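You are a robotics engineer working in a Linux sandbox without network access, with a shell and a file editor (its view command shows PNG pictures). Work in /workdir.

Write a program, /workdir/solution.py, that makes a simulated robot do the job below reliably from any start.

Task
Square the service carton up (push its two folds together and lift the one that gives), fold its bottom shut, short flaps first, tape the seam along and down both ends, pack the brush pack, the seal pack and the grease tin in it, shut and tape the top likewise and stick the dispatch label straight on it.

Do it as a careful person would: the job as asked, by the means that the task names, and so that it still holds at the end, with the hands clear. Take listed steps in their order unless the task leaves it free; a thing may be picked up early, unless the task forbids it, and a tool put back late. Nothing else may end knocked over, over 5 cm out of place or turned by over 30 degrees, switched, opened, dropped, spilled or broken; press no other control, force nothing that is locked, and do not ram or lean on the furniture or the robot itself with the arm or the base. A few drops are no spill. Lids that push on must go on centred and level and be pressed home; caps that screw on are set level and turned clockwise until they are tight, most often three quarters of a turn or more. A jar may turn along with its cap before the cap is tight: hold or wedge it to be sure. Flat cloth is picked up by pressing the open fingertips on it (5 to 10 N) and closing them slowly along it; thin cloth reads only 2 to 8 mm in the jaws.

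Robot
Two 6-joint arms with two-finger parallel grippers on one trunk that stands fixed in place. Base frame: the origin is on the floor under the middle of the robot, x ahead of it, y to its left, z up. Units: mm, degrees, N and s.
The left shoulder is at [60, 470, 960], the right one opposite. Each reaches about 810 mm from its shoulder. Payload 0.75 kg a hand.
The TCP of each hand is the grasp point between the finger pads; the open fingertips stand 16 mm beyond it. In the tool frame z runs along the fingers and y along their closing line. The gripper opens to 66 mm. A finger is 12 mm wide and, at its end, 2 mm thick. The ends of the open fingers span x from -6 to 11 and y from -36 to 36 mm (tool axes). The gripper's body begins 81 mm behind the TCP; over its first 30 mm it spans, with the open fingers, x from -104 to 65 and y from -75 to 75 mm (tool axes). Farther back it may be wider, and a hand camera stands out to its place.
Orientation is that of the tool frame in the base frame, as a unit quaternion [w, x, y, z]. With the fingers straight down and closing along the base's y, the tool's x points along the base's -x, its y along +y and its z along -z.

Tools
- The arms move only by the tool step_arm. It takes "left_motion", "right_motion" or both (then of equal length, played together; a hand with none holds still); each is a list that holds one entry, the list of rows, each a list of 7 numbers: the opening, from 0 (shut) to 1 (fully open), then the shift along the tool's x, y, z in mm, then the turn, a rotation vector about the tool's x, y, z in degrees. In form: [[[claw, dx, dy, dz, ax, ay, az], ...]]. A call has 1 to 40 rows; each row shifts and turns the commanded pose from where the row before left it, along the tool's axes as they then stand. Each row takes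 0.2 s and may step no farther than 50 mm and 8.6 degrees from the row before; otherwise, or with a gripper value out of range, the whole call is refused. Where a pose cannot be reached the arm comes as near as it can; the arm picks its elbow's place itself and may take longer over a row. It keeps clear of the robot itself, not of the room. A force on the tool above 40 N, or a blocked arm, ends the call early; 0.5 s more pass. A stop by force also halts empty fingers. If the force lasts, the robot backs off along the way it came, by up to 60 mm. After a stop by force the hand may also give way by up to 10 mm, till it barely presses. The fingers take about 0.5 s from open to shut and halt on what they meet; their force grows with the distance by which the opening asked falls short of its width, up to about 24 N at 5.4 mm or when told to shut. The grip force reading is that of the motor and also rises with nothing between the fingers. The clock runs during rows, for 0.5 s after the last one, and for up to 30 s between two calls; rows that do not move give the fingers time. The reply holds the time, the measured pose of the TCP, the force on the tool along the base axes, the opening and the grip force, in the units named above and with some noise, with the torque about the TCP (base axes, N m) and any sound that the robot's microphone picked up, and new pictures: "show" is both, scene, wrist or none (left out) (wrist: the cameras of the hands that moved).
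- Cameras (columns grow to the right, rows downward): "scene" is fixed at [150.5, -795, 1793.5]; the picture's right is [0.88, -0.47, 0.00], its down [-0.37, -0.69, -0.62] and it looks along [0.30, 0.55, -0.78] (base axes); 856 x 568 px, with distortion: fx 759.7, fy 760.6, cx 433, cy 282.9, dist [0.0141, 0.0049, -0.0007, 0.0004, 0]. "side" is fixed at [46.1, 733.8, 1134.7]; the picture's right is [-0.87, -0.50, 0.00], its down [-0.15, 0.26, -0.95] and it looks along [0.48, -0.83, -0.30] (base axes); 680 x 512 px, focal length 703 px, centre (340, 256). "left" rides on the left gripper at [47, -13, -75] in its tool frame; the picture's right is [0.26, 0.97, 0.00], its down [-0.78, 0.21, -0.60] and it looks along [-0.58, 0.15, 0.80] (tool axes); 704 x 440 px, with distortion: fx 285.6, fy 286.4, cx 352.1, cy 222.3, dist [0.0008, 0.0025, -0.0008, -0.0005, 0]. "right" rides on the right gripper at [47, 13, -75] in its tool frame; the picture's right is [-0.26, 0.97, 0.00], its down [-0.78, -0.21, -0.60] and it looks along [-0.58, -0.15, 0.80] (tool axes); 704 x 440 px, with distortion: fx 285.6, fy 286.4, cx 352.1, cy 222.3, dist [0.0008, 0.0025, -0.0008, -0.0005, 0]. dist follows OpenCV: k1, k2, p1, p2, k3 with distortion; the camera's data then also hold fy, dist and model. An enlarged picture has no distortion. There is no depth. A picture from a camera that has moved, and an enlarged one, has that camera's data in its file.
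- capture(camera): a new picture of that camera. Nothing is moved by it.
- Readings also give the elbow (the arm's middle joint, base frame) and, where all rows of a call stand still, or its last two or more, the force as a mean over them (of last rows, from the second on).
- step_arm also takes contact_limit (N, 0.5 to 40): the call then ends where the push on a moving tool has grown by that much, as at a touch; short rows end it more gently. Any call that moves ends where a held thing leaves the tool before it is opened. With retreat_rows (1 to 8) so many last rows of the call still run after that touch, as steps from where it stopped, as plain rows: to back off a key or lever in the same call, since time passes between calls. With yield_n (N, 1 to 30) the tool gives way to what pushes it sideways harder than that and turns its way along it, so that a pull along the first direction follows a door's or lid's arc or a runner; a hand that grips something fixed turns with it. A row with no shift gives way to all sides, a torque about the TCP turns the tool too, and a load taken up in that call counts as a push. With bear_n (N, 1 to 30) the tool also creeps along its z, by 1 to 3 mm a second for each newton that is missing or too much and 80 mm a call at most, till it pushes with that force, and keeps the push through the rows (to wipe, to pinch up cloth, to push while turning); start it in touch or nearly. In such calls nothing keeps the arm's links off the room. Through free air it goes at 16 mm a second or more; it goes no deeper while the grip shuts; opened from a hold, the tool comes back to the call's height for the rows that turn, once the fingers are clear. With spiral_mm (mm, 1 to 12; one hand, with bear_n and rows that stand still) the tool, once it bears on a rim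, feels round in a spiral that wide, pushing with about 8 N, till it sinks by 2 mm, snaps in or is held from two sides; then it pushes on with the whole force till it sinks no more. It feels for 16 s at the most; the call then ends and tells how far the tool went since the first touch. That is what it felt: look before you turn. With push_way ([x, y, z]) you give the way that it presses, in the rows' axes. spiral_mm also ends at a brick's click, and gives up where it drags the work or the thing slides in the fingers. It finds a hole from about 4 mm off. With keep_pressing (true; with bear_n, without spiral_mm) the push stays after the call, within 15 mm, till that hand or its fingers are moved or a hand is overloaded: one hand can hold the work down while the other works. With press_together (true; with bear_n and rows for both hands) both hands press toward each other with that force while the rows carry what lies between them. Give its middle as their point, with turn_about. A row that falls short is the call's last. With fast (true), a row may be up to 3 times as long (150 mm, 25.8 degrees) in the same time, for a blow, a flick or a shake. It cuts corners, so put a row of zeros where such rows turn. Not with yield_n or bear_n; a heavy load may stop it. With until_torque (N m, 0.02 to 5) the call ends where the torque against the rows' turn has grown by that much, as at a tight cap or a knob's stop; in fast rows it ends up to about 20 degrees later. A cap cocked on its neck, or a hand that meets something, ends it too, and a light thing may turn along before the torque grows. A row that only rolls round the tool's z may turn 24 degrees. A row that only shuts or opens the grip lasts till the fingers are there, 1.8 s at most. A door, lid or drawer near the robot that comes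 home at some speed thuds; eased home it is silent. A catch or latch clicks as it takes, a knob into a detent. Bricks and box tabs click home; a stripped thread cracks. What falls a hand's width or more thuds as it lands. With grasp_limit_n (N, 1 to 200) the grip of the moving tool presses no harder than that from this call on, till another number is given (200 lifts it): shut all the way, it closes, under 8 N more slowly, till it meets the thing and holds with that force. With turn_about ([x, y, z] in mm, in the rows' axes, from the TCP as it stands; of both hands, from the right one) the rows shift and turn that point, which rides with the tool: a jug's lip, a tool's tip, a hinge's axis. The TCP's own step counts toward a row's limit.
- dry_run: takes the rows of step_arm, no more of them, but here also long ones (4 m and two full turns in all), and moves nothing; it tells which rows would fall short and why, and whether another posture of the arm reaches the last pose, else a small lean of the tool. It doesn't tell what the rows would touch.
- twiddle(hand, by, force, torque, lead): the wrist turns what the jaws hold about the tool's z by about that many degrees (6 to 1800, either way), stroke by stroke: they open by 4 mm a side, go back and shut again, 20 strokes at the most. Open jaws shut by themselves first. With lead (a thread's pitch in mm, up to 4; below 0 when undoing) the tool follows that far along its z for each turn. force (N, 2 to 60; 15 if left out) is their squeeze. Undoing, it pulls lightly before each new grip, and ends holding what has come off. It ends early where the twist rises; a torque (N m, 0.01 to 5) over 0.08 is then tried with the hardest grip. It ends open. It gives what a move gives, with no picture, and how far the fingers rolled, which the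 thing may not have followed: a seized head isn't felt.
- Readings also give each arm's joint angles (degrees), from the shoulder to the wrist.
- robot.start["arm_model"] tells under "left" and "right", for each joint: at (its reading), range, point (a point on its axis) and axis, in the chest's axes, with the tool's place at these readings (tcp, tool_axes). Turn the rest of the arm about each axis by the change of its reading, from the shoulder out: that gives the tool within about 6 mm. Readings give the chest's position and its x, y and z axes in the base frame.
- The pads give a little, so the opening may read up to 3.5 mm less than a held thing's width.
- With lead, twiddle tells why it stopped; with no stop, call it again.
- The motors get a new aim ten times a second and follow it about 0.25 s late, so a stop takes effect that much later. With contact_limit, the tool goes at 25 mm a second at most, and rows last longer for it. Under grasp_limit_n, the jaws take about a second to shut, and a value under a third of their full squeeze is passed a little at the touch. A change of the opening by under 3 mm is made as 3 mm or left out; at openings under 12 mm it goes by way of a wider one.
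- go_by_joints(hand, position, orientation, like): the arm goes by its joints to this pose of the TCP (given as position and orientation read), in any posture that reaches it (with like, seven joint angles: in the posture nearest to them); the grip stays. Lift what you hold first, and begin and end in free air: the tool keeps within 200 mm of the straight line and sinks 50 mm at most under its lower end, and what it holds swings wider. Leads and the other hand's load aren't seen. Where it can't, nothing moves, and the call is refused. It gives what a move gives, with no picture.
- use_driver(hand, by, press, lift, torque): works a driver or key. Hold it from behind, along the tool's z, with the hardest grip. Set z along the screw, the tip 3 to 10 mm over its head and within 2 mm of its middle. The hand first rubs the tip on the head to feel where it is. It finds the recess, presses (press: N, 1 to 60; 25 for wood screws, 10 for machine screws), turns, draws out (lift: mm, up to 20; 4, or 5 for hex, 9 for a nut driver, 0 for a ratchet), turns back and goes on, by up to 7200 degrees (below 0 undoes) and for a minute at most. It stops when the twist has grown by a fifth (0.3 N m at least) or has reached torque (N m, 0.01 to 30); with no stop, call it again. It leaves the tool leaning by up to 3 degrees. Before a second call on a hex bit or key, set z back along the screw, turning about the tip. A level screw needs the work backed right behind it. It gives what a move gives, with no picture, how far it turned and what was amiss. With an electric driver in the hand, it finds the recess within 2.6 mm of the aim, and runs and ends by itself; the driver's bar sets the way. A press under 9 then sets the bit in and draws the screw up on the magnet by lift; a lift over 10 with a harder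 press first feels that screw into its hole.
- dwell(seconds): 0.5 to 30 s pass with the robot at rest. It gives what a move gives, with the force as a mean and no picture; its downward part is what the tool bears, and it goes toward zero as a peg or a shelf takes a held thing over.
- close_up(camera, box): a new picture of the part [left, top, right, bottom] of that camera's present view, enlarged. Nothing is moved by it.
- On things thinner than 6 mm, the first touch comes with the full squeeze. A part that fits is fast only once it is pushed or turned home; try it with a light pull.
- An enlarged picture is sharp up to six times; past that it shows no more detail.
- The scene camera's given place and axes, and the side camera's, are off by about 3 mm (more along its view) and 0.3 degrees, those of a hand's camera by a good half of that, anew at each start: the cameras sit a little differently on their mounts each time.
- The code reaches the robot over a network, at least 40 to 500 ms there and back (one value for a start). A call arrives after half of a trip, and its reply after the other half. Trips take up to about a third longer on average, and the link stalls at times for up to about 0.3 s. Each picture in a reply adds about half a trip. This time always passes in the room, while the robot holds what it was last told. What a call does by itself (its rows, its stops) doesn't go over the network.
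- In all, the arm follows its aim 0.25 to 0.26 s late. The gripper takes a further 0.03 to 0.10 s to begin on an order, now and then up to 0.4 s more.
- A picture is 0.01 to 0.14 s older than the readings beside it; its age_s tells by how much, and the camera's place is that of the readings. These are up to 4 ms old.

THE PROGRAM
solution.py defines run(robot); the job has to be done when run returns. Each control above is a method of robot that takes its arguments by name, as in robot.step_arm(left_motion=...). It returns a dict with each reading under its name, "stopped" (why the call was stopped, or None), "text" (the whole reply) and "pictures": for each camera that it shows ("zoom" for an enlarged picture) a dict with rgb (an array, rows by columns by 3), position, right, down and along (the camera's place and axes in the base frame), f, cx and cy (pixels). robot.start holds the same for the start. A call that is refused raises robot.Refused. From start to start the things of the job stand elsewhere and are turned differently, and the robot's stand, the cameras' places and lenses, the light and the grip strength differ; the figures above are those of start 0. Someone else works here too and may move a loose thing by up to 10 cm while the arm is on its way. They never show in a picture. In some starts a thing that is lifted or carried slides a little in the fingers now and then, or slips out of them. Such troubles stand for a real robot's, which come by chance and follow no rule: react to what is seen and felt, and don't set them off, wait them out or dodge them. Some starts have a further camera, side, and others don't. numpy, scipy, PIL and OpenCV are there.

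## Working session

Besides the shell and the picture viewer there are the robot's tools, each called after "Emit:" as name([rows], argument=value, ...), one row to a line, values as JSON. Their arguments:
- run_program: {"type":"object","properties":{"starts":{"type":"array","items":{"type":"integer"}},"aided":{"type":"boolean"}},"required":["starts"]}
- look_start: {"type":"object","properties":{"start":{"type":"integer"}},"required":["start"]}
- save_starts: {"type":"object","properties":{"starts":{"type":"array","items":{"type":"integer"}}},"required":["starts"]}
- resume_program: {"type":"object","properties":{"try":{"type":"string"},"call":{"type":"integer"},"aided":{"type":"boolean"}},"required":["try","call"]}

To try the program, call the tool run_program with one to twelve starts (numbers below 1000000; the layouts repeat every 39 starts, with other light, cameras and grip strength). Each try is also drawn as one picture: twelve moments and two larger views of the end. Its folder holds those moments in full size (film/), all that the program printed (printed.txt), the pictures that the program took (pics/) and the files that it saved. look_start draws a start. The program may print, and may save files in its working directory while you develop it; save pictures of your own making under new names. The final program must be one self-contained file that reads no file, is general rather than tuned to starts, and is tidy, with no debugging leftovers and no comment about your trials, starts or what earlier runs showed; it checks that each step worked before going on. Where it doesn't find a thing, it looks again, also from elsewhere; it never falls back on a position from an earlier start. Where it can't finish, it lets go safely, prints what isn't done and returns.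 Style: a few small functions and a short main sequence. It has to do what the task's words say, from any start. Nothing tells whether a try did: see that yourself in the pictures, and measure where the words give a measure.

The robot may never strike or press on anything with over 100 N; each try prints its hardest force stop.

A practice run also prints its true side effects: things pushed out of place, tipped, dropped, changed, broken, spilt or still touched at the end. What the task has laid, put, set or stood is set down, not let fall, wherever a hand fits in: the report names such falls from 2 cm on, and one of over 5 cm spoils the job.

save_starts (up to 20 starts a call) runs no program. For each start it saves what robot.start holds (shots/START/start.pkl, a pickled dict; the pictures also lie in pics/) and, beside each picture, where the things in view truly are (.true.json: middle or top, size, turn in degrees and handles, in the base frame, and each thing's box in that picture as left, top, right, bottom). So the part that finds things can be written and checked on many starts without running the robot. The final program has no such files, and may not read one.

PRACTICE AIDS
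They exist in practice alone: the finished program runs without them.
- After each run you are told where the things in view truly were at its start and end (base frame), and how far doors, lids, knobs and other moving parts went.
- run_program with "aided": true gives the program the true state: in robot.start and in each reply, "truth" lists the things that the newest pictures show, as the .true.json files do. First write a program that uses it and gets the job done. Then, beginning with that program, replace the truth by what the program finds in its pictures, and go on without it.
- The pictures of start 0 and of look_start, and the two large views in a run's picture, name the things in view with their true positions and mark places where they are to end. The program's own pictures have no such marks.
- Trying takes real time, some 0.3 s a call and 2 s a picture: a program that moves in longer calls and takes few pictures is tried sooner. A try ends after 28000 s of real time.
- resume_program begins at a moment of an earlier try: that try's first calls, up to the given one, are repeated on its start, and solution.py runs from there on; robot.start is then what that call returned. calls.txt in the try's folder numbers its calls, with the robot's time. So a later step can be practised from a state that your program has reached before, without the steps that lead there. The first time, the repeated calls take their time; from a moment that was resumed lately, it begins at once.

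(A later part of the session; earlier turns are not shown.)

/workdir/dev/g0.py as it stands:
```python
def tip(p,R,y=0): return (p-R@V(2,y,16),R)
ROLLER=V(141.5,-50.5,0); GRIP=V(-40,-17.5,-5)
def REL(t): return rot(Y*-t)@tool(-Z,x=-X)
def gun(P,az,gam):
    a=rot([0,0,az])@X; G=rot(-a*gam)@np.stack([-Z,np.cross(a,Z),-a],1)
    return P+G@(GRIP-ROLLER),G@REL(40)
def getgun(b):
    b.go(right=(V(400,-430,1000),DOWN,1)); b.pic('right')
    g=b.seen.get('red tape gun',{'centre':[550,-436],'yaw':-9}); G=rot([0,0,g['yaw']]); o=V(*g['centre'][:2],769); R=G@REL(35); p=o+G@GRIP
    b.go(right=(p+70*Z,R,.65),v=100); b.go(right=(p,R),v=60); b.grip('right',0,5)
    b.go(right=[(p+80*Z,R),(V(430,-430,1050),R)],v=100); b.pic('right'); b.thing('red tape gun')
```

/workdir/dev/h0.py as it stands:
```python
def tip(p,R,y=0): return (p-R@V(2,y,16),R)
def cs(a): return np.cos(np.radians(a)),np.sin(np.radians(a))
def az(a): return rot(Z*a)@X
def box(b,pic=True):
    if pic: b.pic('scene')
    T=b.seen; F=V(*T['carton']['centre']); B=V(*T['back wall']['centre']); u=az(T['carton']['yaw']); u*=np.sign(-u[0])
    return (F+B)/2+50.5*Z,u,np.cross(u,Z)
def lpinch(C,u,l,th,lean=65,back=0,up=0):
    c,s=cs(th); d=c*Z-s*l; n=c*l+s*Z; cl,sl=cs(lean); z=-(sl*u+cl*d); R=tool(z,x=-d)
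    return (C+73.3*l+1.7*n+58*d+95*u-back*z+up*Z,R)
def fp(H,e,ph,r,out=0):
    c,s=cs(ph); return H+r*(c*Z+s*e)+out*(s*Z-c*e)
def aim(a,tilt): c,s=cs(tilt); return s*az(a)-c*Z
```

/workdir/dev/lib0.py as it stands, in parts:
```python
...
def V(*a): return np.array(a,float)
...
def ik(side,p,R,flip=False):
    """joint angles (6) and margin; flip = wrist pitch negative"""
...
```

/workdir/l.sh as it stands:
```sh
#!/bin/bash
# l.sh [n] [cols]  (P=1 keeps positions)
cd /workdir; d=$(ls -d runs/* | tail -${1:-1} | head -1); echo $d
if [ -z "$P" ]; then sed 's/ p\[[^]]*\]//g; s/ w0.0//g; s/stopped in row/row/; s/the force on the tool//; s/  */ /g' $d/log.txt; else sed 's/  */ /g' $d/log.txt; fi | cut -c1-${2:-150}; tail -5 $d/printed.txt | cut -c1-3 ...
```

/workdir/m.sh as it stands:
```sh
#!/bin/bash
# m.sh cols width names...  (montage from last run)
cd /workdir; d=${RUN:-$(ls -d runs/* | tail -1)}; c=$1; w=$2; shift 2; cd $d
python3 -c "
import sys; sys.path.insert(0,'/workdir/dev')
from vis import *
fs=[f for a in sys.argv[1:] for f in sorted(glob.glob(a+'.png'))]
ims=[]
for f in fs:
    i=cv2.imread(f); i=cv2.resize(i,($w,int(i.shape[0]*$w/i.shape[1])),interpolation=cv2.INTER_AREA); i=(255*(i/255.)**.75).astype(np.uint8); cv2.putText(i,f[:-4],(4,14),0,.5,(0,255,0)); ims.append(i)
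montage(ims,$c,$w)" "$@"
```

```bash
cd /workdir; ./l.sh 1 130; ./m.sh 3 440 a b d_b 'e_*' f_b
```

```text
runs/048_start1
#2 t745 R e[-0.5 -3.4 10.5] r1.0 F[-10.7 2.5 -10.4] w22.0
#3 t747 R e[ 0.3 4.6 -0.6] r0.5 F[-13.1 -2.8 -9.4] w22.0
#4 t749 R e[ 1.6 -0.9 -9.2] r1.0 F[13.2 3.4 -2.5] w22.0
#5 t751 R e[-0.1 1.8 1.9] r0.3 F[12. 2. -2.7] w22.0
 gun gam -1 roller [-130.1 -1.2 -34.1] M [0.07, 0.15, 0.12]
#7 t754 R e[ 4.6 -3.7 4.6] r3.0 F[14.9 0.9 -3.1] w24.8
 >> heard: rip
 gun gam 11 roller [-123.3 -5.2 -37.2] M [-0.21, -0.65, 0.13]
#9 t757 R e[-1.6 -1.1 1. ] r0.6 F[9.8 0.8 5.9] w22.0
 >> heard: rip, snap, rip
 gun gam -1 roller [-68.2 -5.4 14.9] M [-0.08, 0.26, 0.09]
#13 t760 R e[-2.8 -0.6 1.2] r0.5 F[7.8 1.8 5.7] w22.0
 >> heard: rip
#15 t764 L e[ -0. 1. -15.8] r1.4 F[-7.9 10.5 -1.5]
 c[416.0, -94.0, 866.0] y165.0 t90 BBF=90 FBF=90 LBF=90 RBF=90 FTF=-0 RTF=0 BW=92 LW=88 RW=88
#16 t767 L e[ 0.2 0.1 -0.4] r0.3 F[ 4.9 -4.3 22.6]
 c[416.0, -94.0, 866.0] y165.0 t90 BBF=90 FBF=90 LBF=90 RBF=90 FTF=0 RTF=0 BW=92 LW=88 RW=88
 !! limit right [ 66. -22.4 126.3 -38.2 23.6 -178. ]
#17 t773 R e[101. -30.2 48.9] r18.0 F[5.5 5.2 5.2] w22.9 STOP right hand out of reach, approached as far as the arm can: row 27 (r
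 gun gam 39 roller [31.2 -9. 13.1] M [0.03, -0.56, 0.13]
 c[416.0, -93.0, 866.0] y165.0 t90 BBF=90 FBF=90 LBF=90 RBF=90 FTF=1 RTF=0 BW=92 LW=88 RW=88
 !! limit right [ 66.6 -23.3 127. -42.4 23.7 -177. ]
#22 t774 R e[123. -37.5 124.2] r34.9 F[3.5 5.5 4.1] w23.0 STOP right hand out of reach, approached as far as the arm can: row 1 (r
 gun gam 40 roller [ 30.8 -10.5 13.9] M [0.05, -0.66, 0.16]
 c[416.0, -93.0, 866.0] y165.0 t90 BBF=90 FBF=90 LBF=90 RBF=90 FTF=1 RTF=0 BW=92 LW=88 RW=88
 !! limit right [ 66.3 -23.4 127.6 -42.6 23.1 -177.2]
#26 t776 R e[120.3 -36.9 157.3] r34.5 F[2. 4.9 8.5] w23.0 STOP right hand out of reach, approached as far as the arm can: row 1 (r
 gun gam 41 roller [ 31.1 -10.1 13.6] M [-0.24, -0.59, -0.05]
 c[416.0, -93.0, 866.0] y165.0 t90 BBF=90 FBF=90 LBF=90 RBF=90 FTF=1 RTF=0 BW=92 LW=88 RW=88
```

View /tmp/m.png

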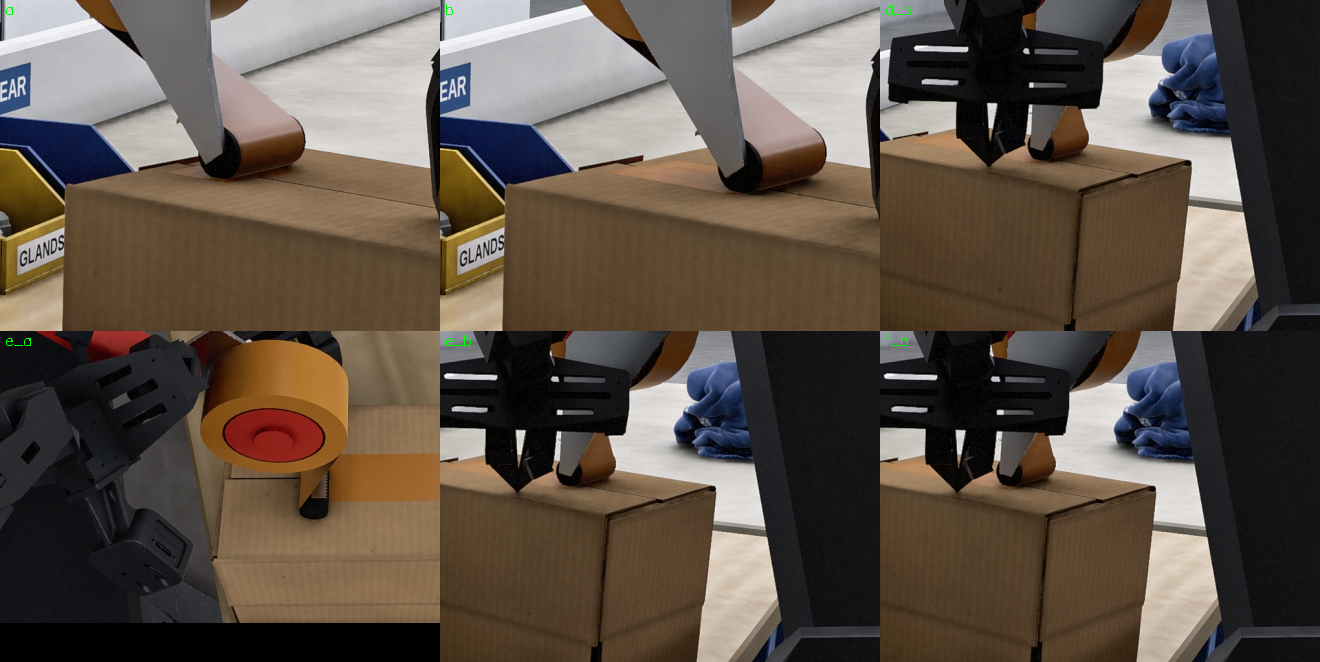

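```bash
cd /workdir
cd dev; cat lib0.py h0.py g0.py > /tmp/L.py; cat > /tmp/k1.py <<'E'
import sys; sys.path.insert(0,'/tmp')
from L import *
np.set_printoptions(precision=0)
def path(C,T):
    u=az(T); W=[(-140,40,0),(-140,-45,0),(-78,-45,0),(-100,14,0),(0,14,0),(100,2,55),(112,-10,68),(92,-30,72),(92,-65,72),(125,-55,30)]
    P=[]
    for a,b in zip(W,W[1:]):
        for k in np.linspace(0,1,12,endpoint=False):
            s,z,g=np.array(a)*(1-k)+np.array(b)*k; P.append(gun(C+s*u+(z-6)*Z,T-90,g))
    return P
def track(P,f):
    q=ik('right',*P[0],f)[0]; Q=[q]
    for p in P[1:]:
        c=[ik('right',*p,g)[0] for g in(0,1)]; c=[q+(x-q+180)%360-180 for x in c]; q=min(c,key=lambda x:np.abs(x-q).sum()); Q.append(q)
    return np.array(Q)
if __name__=='__main__':
  for zz in(917,845):
    for Cx,Cy in((400,-170),(400,-250),(360,-200)):
        for T in(120,135,150,165,180,195):
            P=path(V(Cx,Cy,zz),T); o=f'{zz} {Cx},{Cy} T{T} d{max(ik("right",*p)[1] for p in P):.0f} '
            for f in(0,1):
                Q=track(P,f); m=np.minimum(Q-LO,HI-Q).min(0); o+=f'| m{m.min():.0f}(j{m.argmin()}) J5 {Q[:,3].min():.0f}..{Q[:,3].max():.0f} J6 {Q[:,4].min():.0f}..{Q[:,4].max():.0f} J7 {Q[:,5].min():.0f}..{Q[:,5].max():.0f} '
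            print(o)
E
python3 /tmp/k1.py
```

```text
917 400,-170 T120 d568 | m-60(j5) J5 -77..28 J6 23..93 J7 145..235 | m-82(j3) J5 -257..-152 J6 -93..-23 J7 -35..55 
917 400,-170 T135 d479 | m-61(j5) J5 -83..43 J6 32..81 J7 120..236 | m-88(j3) J5 -263..-137 J6 -81..-32 J7 -60..56 
917 400,-170 T150 d520 | m-70(j5) J5 -92..47 J6 30..74 J7 110..245 | m-97(j3) J5 -272..-133 J6 -74..-30 J7 -70..65 
917 400,-170 T165 d568 | m-82(j5) J5 -105..50 J6 23..77 J7 103..257 | m-110(j3) J5 -285..-130 J6 -77..-23 J7 -77..77 
917 400,-170 T180 d614 | m-94(j5) J5 -123..50 J6 8..97 J7 93..269 | m-128(j3) J5 -303..-130 J6 -97..-8 J7 -87..89 
917 400,-170 T195 d655 | m-60(j5) J5 -116..90 J6 -66..103 J7 22..235 | m-121(j3) J5 -296..-90 J6 -103..66 J7 -158..55 
917 400,-250 T120 d489 | m-66(j5) J5 -77..43 J6 28..89 J7 121..241 | m-82(j3) J5 -257..-137 J6 -89..-28 J7 -59..61 
917 400,-250 T135 d467 | m-68(j5) J5 -84..49 J6 33..81 J7 108..243 | m-89(j3) J5 -264..-131 J6 -81..-33 J7 -72..63 
917 400,-250 T150 d513 | m-78(j5) J5 -92..51 J6 29..75 J7 101..253 | m-97(j3) J5 -272..-129 J6 -75..-29 J7 -79..73 
917 400,-250 T165 d558 | m-89(j5) J5 -102..52 J6 23..82 J7 94..264 | m-107(j3) J5 -282..-128 J6 -82..-23 J7 -86..84 
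917 400,-250 T180 d599 | m-97(j5) J5 -111..51 J6 12..98 J7 77..272 | m-116(j3) J5 -291..-129 J6 -98..-12 J7 -103..92 
917 400,-250 T195 d635 | m-13(j4) J5 50..73 J6 69..139 J7 -60..111 | m-65(j5) J5 -130..-107 J6 -139..-69 J7 -240..-69 
917 360,-200 T120 d539 | m-65(j5) J5 -75..33 J6 24..95 J7 137..240 | m-80(j3) J5 -255..-147 J6 -95..-24 J7 -43..60 
917 360,-200 T135 d454 | m-65(j5) J5 -80..47 J6 33..85 J7 114..240 | m-85(j3) J5 -260..-133 J6 -85..-33 J7 -66..60 
917 360,-200 T150 d485 | m-72(j5) J5 -87..50 J6 32..79 J7 104..247 | m-92(j3) J5 -267..-130 J6 -79..-32 J7 -76..67 
917 360,-200 T165 d530 | m-83(j5) J5 -96..52 J6 27..75 J7 98..258 | m-101(j3) J5 -276..-128 J6 -75..-27 J7 -82..78 
917 360,-200 T180 d574 | m-92(j5) J5 -105..51 J6 17..87 J7 92..267 | m-110(j3) J5 -285..-129 J6 -87..-17 J7 -88..87 
917 360,-200 T195 d613 | m-95(j5) J5 -112..57 J6 7..106 J7 63..270 | m-117(j3) J5 -292..-123 J6 -106..-7 J7 -117..90 
845 400,-170 T120 d562 | m-71(j5) J5 -77..52 J6 9..91 J7 119..246 | m-82(j3) J5 -257..-128 J6 -91..-9 J7 -61..66 
845 400,-170 T135 d471 | m-75(j5) J5 -84..59 J6 20..80 J7 102..250 | m-89(j3) J5 -264..-121 J6 -80..-20 J7 -78..70 
845 400,-170 T150 d482 | m-82(j5) J5 -95..59 J6 16..74 J7 96..257 | m-100(j3) J5 -275..-121 J6 -74..-16 J7 -84..77 
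845 400,-170 T165 d534 | m-97(j5) J5 -110..57 J6 10..74 J7 91..272 | m-115(j3) J5 -290..-123 J6 -74..-10 J7 -89..92 
845 400,-170 T180 d582 | m16(j2) J5 -8..72 J6 -83..82 J7 58..144 | m-13(j3) J5 -188..-108 J6 -82..83 J7 -122..-36 
845 400,-170 T195 d625 | m-25(j3) J5 50..200 J6 22..118 J7 -78..110 | m-83(j5) J5 -130..20 J6 -118..-22 J7 -258..-70 
845 400,-250 T120 d482 | m-79(j5) J5 -78..63 J6 17..87 J7 98..254 | m-83(j3) J5 -258..-117 J6 -87..-17 J7 -82..74 
845 400,-250 T135 d425 | m-82(j5) J5 -86..64 J6 19..80 J7 91..257 | m-91(j3) J5 -266..-116 J6 -80..-19 J7 -89..77 
845 400,-250 T150 d475 | m-92(j5) J5 -96..61 J6 14..76 J7 87..267 | m-101(j3) J5 -276..-119 J6 -76..-14 J7 -93..87 
845 400,-250 T165 d523 | m-110(j5) J5 -111..57 J6 9..79 J7 82..285 | m-116(j3) J5 -291..-123 J6 -79..-9 J7 -98..105 
845 400,-250 T180 d566 | m-42(j5) J5 -89..77 J6 -92..86 J7 50..217 | m-94(j3) J5 -269..-103 J6 -86..92 J7 -130..37 
845 400,-250 T195 d604 | m-9(j2) J5 33..92 J6 57..103 J7 -145..102 | m-150(j5) J5 -147..-88 J6 -103..-57 J7 -325..-78 
845 360,-200 T120 d532 | m-77(j5) J5 -75..60 J6 9..92 J7 109..252 | m-80(j3) J5 -255..-120 J6 -92..-9 J7 -71..72 
845 360,-200 T135 d446 | m-80(j5) J5 -81..63 J6 20..84 J7 95..255 | m-86(j3) J5 -261..-117 J6 -84..-20 J7 -85..75 
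845 360,-200 T150 d443 | m-85(j5) J5 -89..63 J6 18..78 J7 90..260 | m-94(j3) J5 -269..-117 J6 -78..-18 J7 -90..80 
845 360,-200 T165 d493 | m-99(j5) J5 -101..59 J6 12..77 J7 85..274 | m-106(j3) J5 -281..-121 J6 -77..-12 J7 -95..94 
845 360,-200 T180 d539 | m12(j2) J5 31..110 J6 -82..78 J7 26..113 | m12(j2) J5 -149..-70 J6 -78..82 J7 -154..-67 
845 360,-200 T195 d581 | m-39(j5) J5 -101..83 J6 -105..91 J7 36..214 | m-106(j3) J5 -281..-97 J6 -91..105 J7 -144..34 
```

```bash
cd /workdir; ls dev runs | head -120
```

```text
dev:
camerr.py
e1.py
e10.py
e11.py
e12.py
e13.py
e2.py
e3.py
e4.py
e5.py
e6.py
e7.py
e8.py
e9.py
g0.py
g1.py
g2.py
h0.py
id.py
id2.py
id3.py
id4.py
lay.py
lib0.py
maps.py
mock.py
t1.py
t2.py
t3.py
t4.py
t5.py
t_ik.py
vis.py

runs:
003_start0
004_start0
005_start0
006_start0
007_start0
007_start5
008_start7
009_start7
010_start0
011_start1
012_start1
013_start1
014_start1
015_start1
016_start1
017_start1
018_start1
019_start1
020_start1
021_start1
022_start1
023_start1
024_start1
025_start1
026_start1
027_start1
028_start1
029_start1
030_start1
031_start1
032_start1
033_start1
034_start1
035_start1
036_start1
037_start1
038_start1
039_start1
039_start7
040_start1
041_start1
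042_start1
043_start1
044_start1
045_start1
046_start1
047_start1
048_start1
```

```bash
cd /workdir; cat dev/lib0.py dev/h0.py dev/g0.py
```

```text
import numpy as np, cv2, pickle
from scipy.spatial.transform import Rotation as Rot
np.set_printoptions(precision=1, suppress=True, linewidth=200)
def quat2R(q): return Rot.from_quat([q[1],q[2],q[3],q[0]]).as_matrix()
def R2quat(R):
    q=Rot.from_matrix(R).as_quat(); return [float(q[3]),*map(float,q[:3])]
def rv(R): return np.degrees(Rot.from_matrix(R).as_rotvec())
def rot(v): return Rot.from_rotvec(np.radians(np.asarray(v,float))).as_matrix()
def unit(v): v=np.asarray(v,float); return v/np.linalg.norm(v)
def V(*a): return np.array(a,float)
X,Y,Z=np.eye(3)
DOWN=np.diag([-1.,1,-1])
def tool(z,x=None,y=None):
    z=unit(z)
    if x is not None:
        x=unit(x-z*(z@x)); y=np.cross(z,x)
    else:
        y=unit(y-z*(z@y)); x=np.cross(y,z)
    return np.stack([x,y,z],1)
SH={'left':V(60,470,960),'right':V(60,-470,960)}
def ik(side,p,R,flip=False):
    """joint angles (6) and margin; flip = wrist pitch negative"""
    w=p-200*R[:,2]-SH[side]; a=np.degrees(np.arctan2(w[1],w[0])); r=np.hypot(w[0],w[1]); d=np.linalg.norm(w)
    c=(d*d-305.9**2-300**2)/(2*305.9*300); e=np.degrees(np.arccos(np.clip(c,-1,1)))
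    up=np.degrees(np.arctan2(r,w[2])-np.arctan2(300*np.sin(np.radians(e)),305.9+300*np.cos(np.radians(e))))
    q2=up-11.31; q4=e+11.31
    F=rot([0,0,a])@rot([0,q2+q4-90,0]); M=F.T@R@np.array([[0,0,1],[0,1,0],[-1,0,0]]).T@np.eye(3)
    M=F.T@np.stack([R[:,2],R[:,1],-R[:,0]],1)
    q5,q6,q7=Rot.from_matrix(M).as_euler('XYX',degrees=True)
    if flip: q5,q6,q7=(q5+360)%360-180,-q6,(q7+360)%360-180
    s=1 if side=='right' else -1
    return V(s*a,q2,q4,s*q5,q6,s*q7),d
KP=V(150,250,300,79,70,10.4)
LAG=V(.25,.85,.5,.25,.3,.25); LO=V(-175,-104,2,-175,-105,-175); HI=V(175,70,178,175,126,175)
class Bot:
    def __init__(s,robot):
        s.r=robot; s.last=robot.start; s.f=open('log.txt','a'); s.n=0
        s.cmd={h:s.pose(h) for h in SH}; s.claw={h:float(np.clip(s.last[h+'_width']/66,0,1)) for h in SH}
        s.push={h:np.zeros(3) for h in SH}; s.des={}; s.q={}; s.bad={}; s.lag={h:np.zeros(6) for h in SH}
        for h in SH: s.anchor(h)
        s.cams={}; s.seen={}; s.truth={}; s.note(robot.start)
    def note(s,r):
        s.truth={t['name'].replace('service carton ','').replace('service ',''):t for t in r.get('truth',[])}; s.seen.update(s.truth)
    def log(s,*a): print(*a,file=s.f,flush=True)
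    def pose(s,h): return V(*s.last[h+'_position']),quat2R(s.last[h+'_orientation'])
    def call(s,name,**kw):
        r=getattr(s.r,name)(**kw); s.n+=1; s.note(r)
        if 'left_position' in r: s.last=r
        return r
    def show(s,tag='',hands=SH):
        o=f"#{s.n} {tag} t{s.last['time_s']:.0f}"
        for h in hands:
            p,R=s.pose(h); o+=f" {h[0].upper()} p{p} e{p-s.des[h][0]} r{np.linalg.norm(rv(R@s.des[h][1].T)):.1f} F{V(*s.last[h+'_wrist_force'])} w{s.last[h+'_width']}"
        if s.last['stopped']: o+=' STOP '+str(s.last['stopped'])[:110]
        s.log(o)
    def carton(s):
        T=s.truth; o='   '
        if 'carton' in T: o+=f"c{T['carton']['centre']} y{T['carton']['yaw']} t{T['carton']['tilt']} "
        o+=' '.join(''.join(w[0] for w in k.split()).upper()+f"={T[k]['now']:.0f}" for k in sorted(T,key=lambda k:k.split()[::-1]) if 'now' in T[k])
        s.log(o)
    def thing(s,n):
        t=s.truth.get(n); s.log('   ',n,t and (t['centre'],t['yaw'],t['tilt'],t['foot_top_z'],t.get('handles')))
    def joints(s,h): return np.delete(s.last[h+'_joint angles'],2)
    def near(s,h,p,R,q0):
        c=[ik(h,p,R,f)[0] for f in(0,1)]
        return min(c,key=lambda q:np.abs(q-q0)[3:].sum())
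    def anchor(s,h):
        s.des[h]=s.pose(h); s.q[h]=s.near(h,*s.des[h],s.joints(h)); s.cmd[h]=s.aimed(h)
    def aimed(s,h): return chain(h,s.q[h]+s.lag[h]+np.degrees(jac(h,s.q[h])[:,:3]@s.push[h]/KP))[2:]
    def go(s,left=None,right=None,v=150,w=40,tag='',free=True,**kw):
        """left/right: lists of (p,R[,claw]) waypoints, equal length. v mm/s, w deg/s; free: hands that touch nothing now"""
        paths={h:(P if isinstance(P,list) else [P]) for h,P in(('left',left),('right',right)) if P is not None}
        for h in paths:
            if free is True or free==h: s.anchor(h)
        rows={h:[] for h in paths}; st={h:[] for h in paths}
        for k in range(len(next(iter(paths.values())))):
            n=1
            for h,P in paths.items():
                p,R=P[k][:2]; n=max(n,np.linalg.norm((P[k][3] if len(P[k])>3 else 0)-s.push[h])/4,np.linalg.norm(p-s.des[h][0])/min(v*.2,28),np.linalg.norm(rv(s.des[h][1].T@R))/min(w*.2,6))
            n=int(np.ceil(n-1e-6))
            for h,P in paths.items():
                p,R=P[k][:2]; p0,R0=s.des[h]; t=rv(R0.T@R)
                if len(P[k])>2 and P[k][2] is not None: s.claw[h]=P[k][2]
                F0=s.push[h]; F1=P[k][3] if len(P[k])>3 else 0*Z
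                for i in range(1,n+1):
                    s.des[h]=(p0+(p-p0)*i/n,R0@rot(t*i/n)); q=s.near(h,*s.des[h],s.q[h])
                    if ik(h,*s.des[h])[1]>604 or np.any(q<LO) or np.any(q>HI) or np.abs(q-s.q[h]).max()>25: s.bad[h]=q
                    s.lag[h]=np.clip(s.lag[h]+(q-s.q[h])*LAG/.12,-LAG,LAG); s.q[h]=q
                    s.push[h]=F0+(F1-F0)*i/n; pc,Rc=s.aimed(h); a=s.cmd[h][1].T@(pc-s.cmd[h][0]); a*=min(1,49.5/max(1e-6,np.linalg.norm(a))); r=rv(s.cmd[h][1].T@Rc); r*=min(1,8.5/max(1e-6,np.linalg.norm(r)))
                    rows[h].append([float(s.claw[h]),*map(float,a),*map(float,r)]); s.cmd[h]=(s.cmd[h][0]+s.cmd[h][1]@a,s.cmd[h][1]@rot(r))
        for h in list(s.bad): s.log('   !! limit',h,s.bad.pop(h))
        N=len(next(iter(rows.values()))); show=kw.pop('show',None)
        for i in range(0,N,40):
            k2=dict(kw)
            if show and i+40>=N: k2['show']=show
            r=s.call('step_arm',**{h+'_motion':[rows[h][i:i+40]] for h in paths},**k2)
            if not r['stopped'] and 'out of reach' in r['text']: r['stopped']=[l for l in r['text'].split('\n') if 'out of reach' in l][0]
            if r['stopped']: break
        s.show(tag,paths)
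        if r['stopped'] or 'bear_n' in kw or 'yield_n' in kw:
            for h in paths: s.lag[h]=s.lag[h]*0; s.anchor(h)
        ex=[l for l in r['text'].split('\n') if not l.startswith(('left_','right_','time_s','chest','left joints','right joints','stops so far'))]
        if ex and not r['stopped']: s.log('    >>',' | '.join(ex)[:400])
        return r
    def grip(s,h,c,n=4,**kw):
        return s.go(**{h:[(*s.des[h],c,s.push[h])]*n},tag='grip',free=False,**kw)
    def swing(s,h,p,R,flip=False,**kw):
        q0=s.near(h,*s.pose(h),s.joints(h)); q1=ik(h,p,R,flip)[0]; n=int(np.abs(q1-q0).max()/4)+1
        return s.go(**{h:[chain(h,q0+(q1-q0)*i/n)[2:] for i in range(1,n+1)]},**{'v':250,**kw})
    def jump(s,h,p,R,like=None):
        kw={'like':[float(x) for x in like]} if like is not None else {}
        r=s.call('go_by_joints',hand=h,position=[float(x) for x in p],orientation=R2quat(R),**kw); s.des[h]=(V(*p),R); s.show('jump',[h]); s.lag[h]*=0; s.anchor(h); return r #,[h]); return r
    def pic(s,cam,name=None):
        r=s.call('capture',camera=cam); p=r['pictures'][cam]
        if name: cv2.imwrite(name+'.png',p['rgb'][:,:,::-1])
        return p
    def cam(s,cam):
        if cam not in s.cams: s.cams[cam]=s.r.start.get('pictures',{}).get(cam) or s.pic(cam)
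        return s.cams[cam]
    def zoom(s,cam,P,size,name):
        c=s.cam(cam); d=P-c['position']; z=d@c['along']; u=c['cx']+c['f']*(d@c['right'])/z; v=c['cy']+c['f']*(d@c['down'])/z; h=size*c['f']/z/2
        H,W=(568,856) if cam=='scene' else (512,680)
        box=[max(0,u-h*W/H),max(0,v-h),min(W,u+h*W/H),min(H,v+h)]
        r=s.call('close_up',camera=cam,box=[int(b) for b in box]); p=r['pictures']['zoom']; cv2.imwrite(name+'.png',p['rgb'][:,:,::-1]); return p
    def snap(s,name,P,size=450):
        s.zoom('scene',P,size,name+'_a'); s.zoom('side',P,size,name+'_b'); s.carton()
def chain(side,q):
    """joint axes, points, TCP pose"""
    s=1 if side=='right' else -1; p=SH[side].copy(); R=np.eye(3); A=[];P=[]
    for a,t,l in zip([Z*s,Y,Y,X*s,Y,X*s],q-V(0,0,90,0,0,0),[0*X,V(60,0,300),V(300,0,0),0*X,V(200,0,0),0*X]):
        A.append(R@a); P.append(p); R=R@rot(a*t); p=p+R@l
    return np.array(A),np.array(P),p,np.stack([-R[:,2],R[:,1],R[:,0]],1)
def jac(side,q):
    A,P,p,R=chain(side,q); return np.hstack([np.cross(A,p-P)/1000,A])
def tip(p,R,y=0): return (p-R@V(2,y,16),R)
def cs(a): return np.cos(np.radians(a)),np.sin(np.radians(a))
def az(a): return rot(Z*a)@X
def box(b,pic=True):
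    if pic: b.pic('scene')
    T=b.seen; F=V(*T['carton']['centre']); B=V(*T['back wall']['centre']); u=az(T['carton']['yaw']); u*=np.sign(-u[0])
    return (F+B)/2+50.5*Z,u,np.cross(u,Z)
def lpinch(C,u,l,th,lean=65,back=0,up=0):
    c,s=cs(th); d=c*Z-s*l; n=c*l+s*Z; cl,sl=cs(lean); z=-(sl*u+cl*d); R=tool(z,x=-d)
    return (C+73.3*l+1.7*n+58*d+95*u-back*z+up*Z,R)
def fp(H,e,ph,r,out=0):
    c,s=cs(ph); return H+r*(c*Z+s*e)+out*(s*Z-c*e)
def aim(a,tilt): c,s=cs(tilt); return s*az(a)-c*Z
def tip(p,R,y=0): return (p-R@V(2,y,16),R)
ROLLER=V(141.5,-50.5,0); GRIP=V(-40,-17.5,-5)
def REL(t): return rot(Y*-t)@tool(-Z,x=-X)
def gun(P,az,gam):
    a=rot([0,0,az])@X; G=rot(-a*gam)@np.stack([-Z,np.cross(a,Z),-a],1)
    return P+G@(GRIP-ROLLER),G@REL(40)
def getgun(b):
    b.go(right=(V(400,-430,1000),DOWN,1)); b.pic('right')
    g=b.seen.get('red tape gun',{'centre':[550,-436],'yaw':-9}); G=rot([0,0,g['yaw']]); o=V(*g['centre'][:2],769); R=G@REL(35); p=o+G@GRIP
    b.go(right=(p+70*Z,R,.65),v=100); b.go(right=(p,R),v=60); b.grip('right',0,5)
    b.go(right=[(p+80*Z,R),(V(430,-430,1050),R)],v=100); b.pic('right'); b.thing('red tape gun')
```

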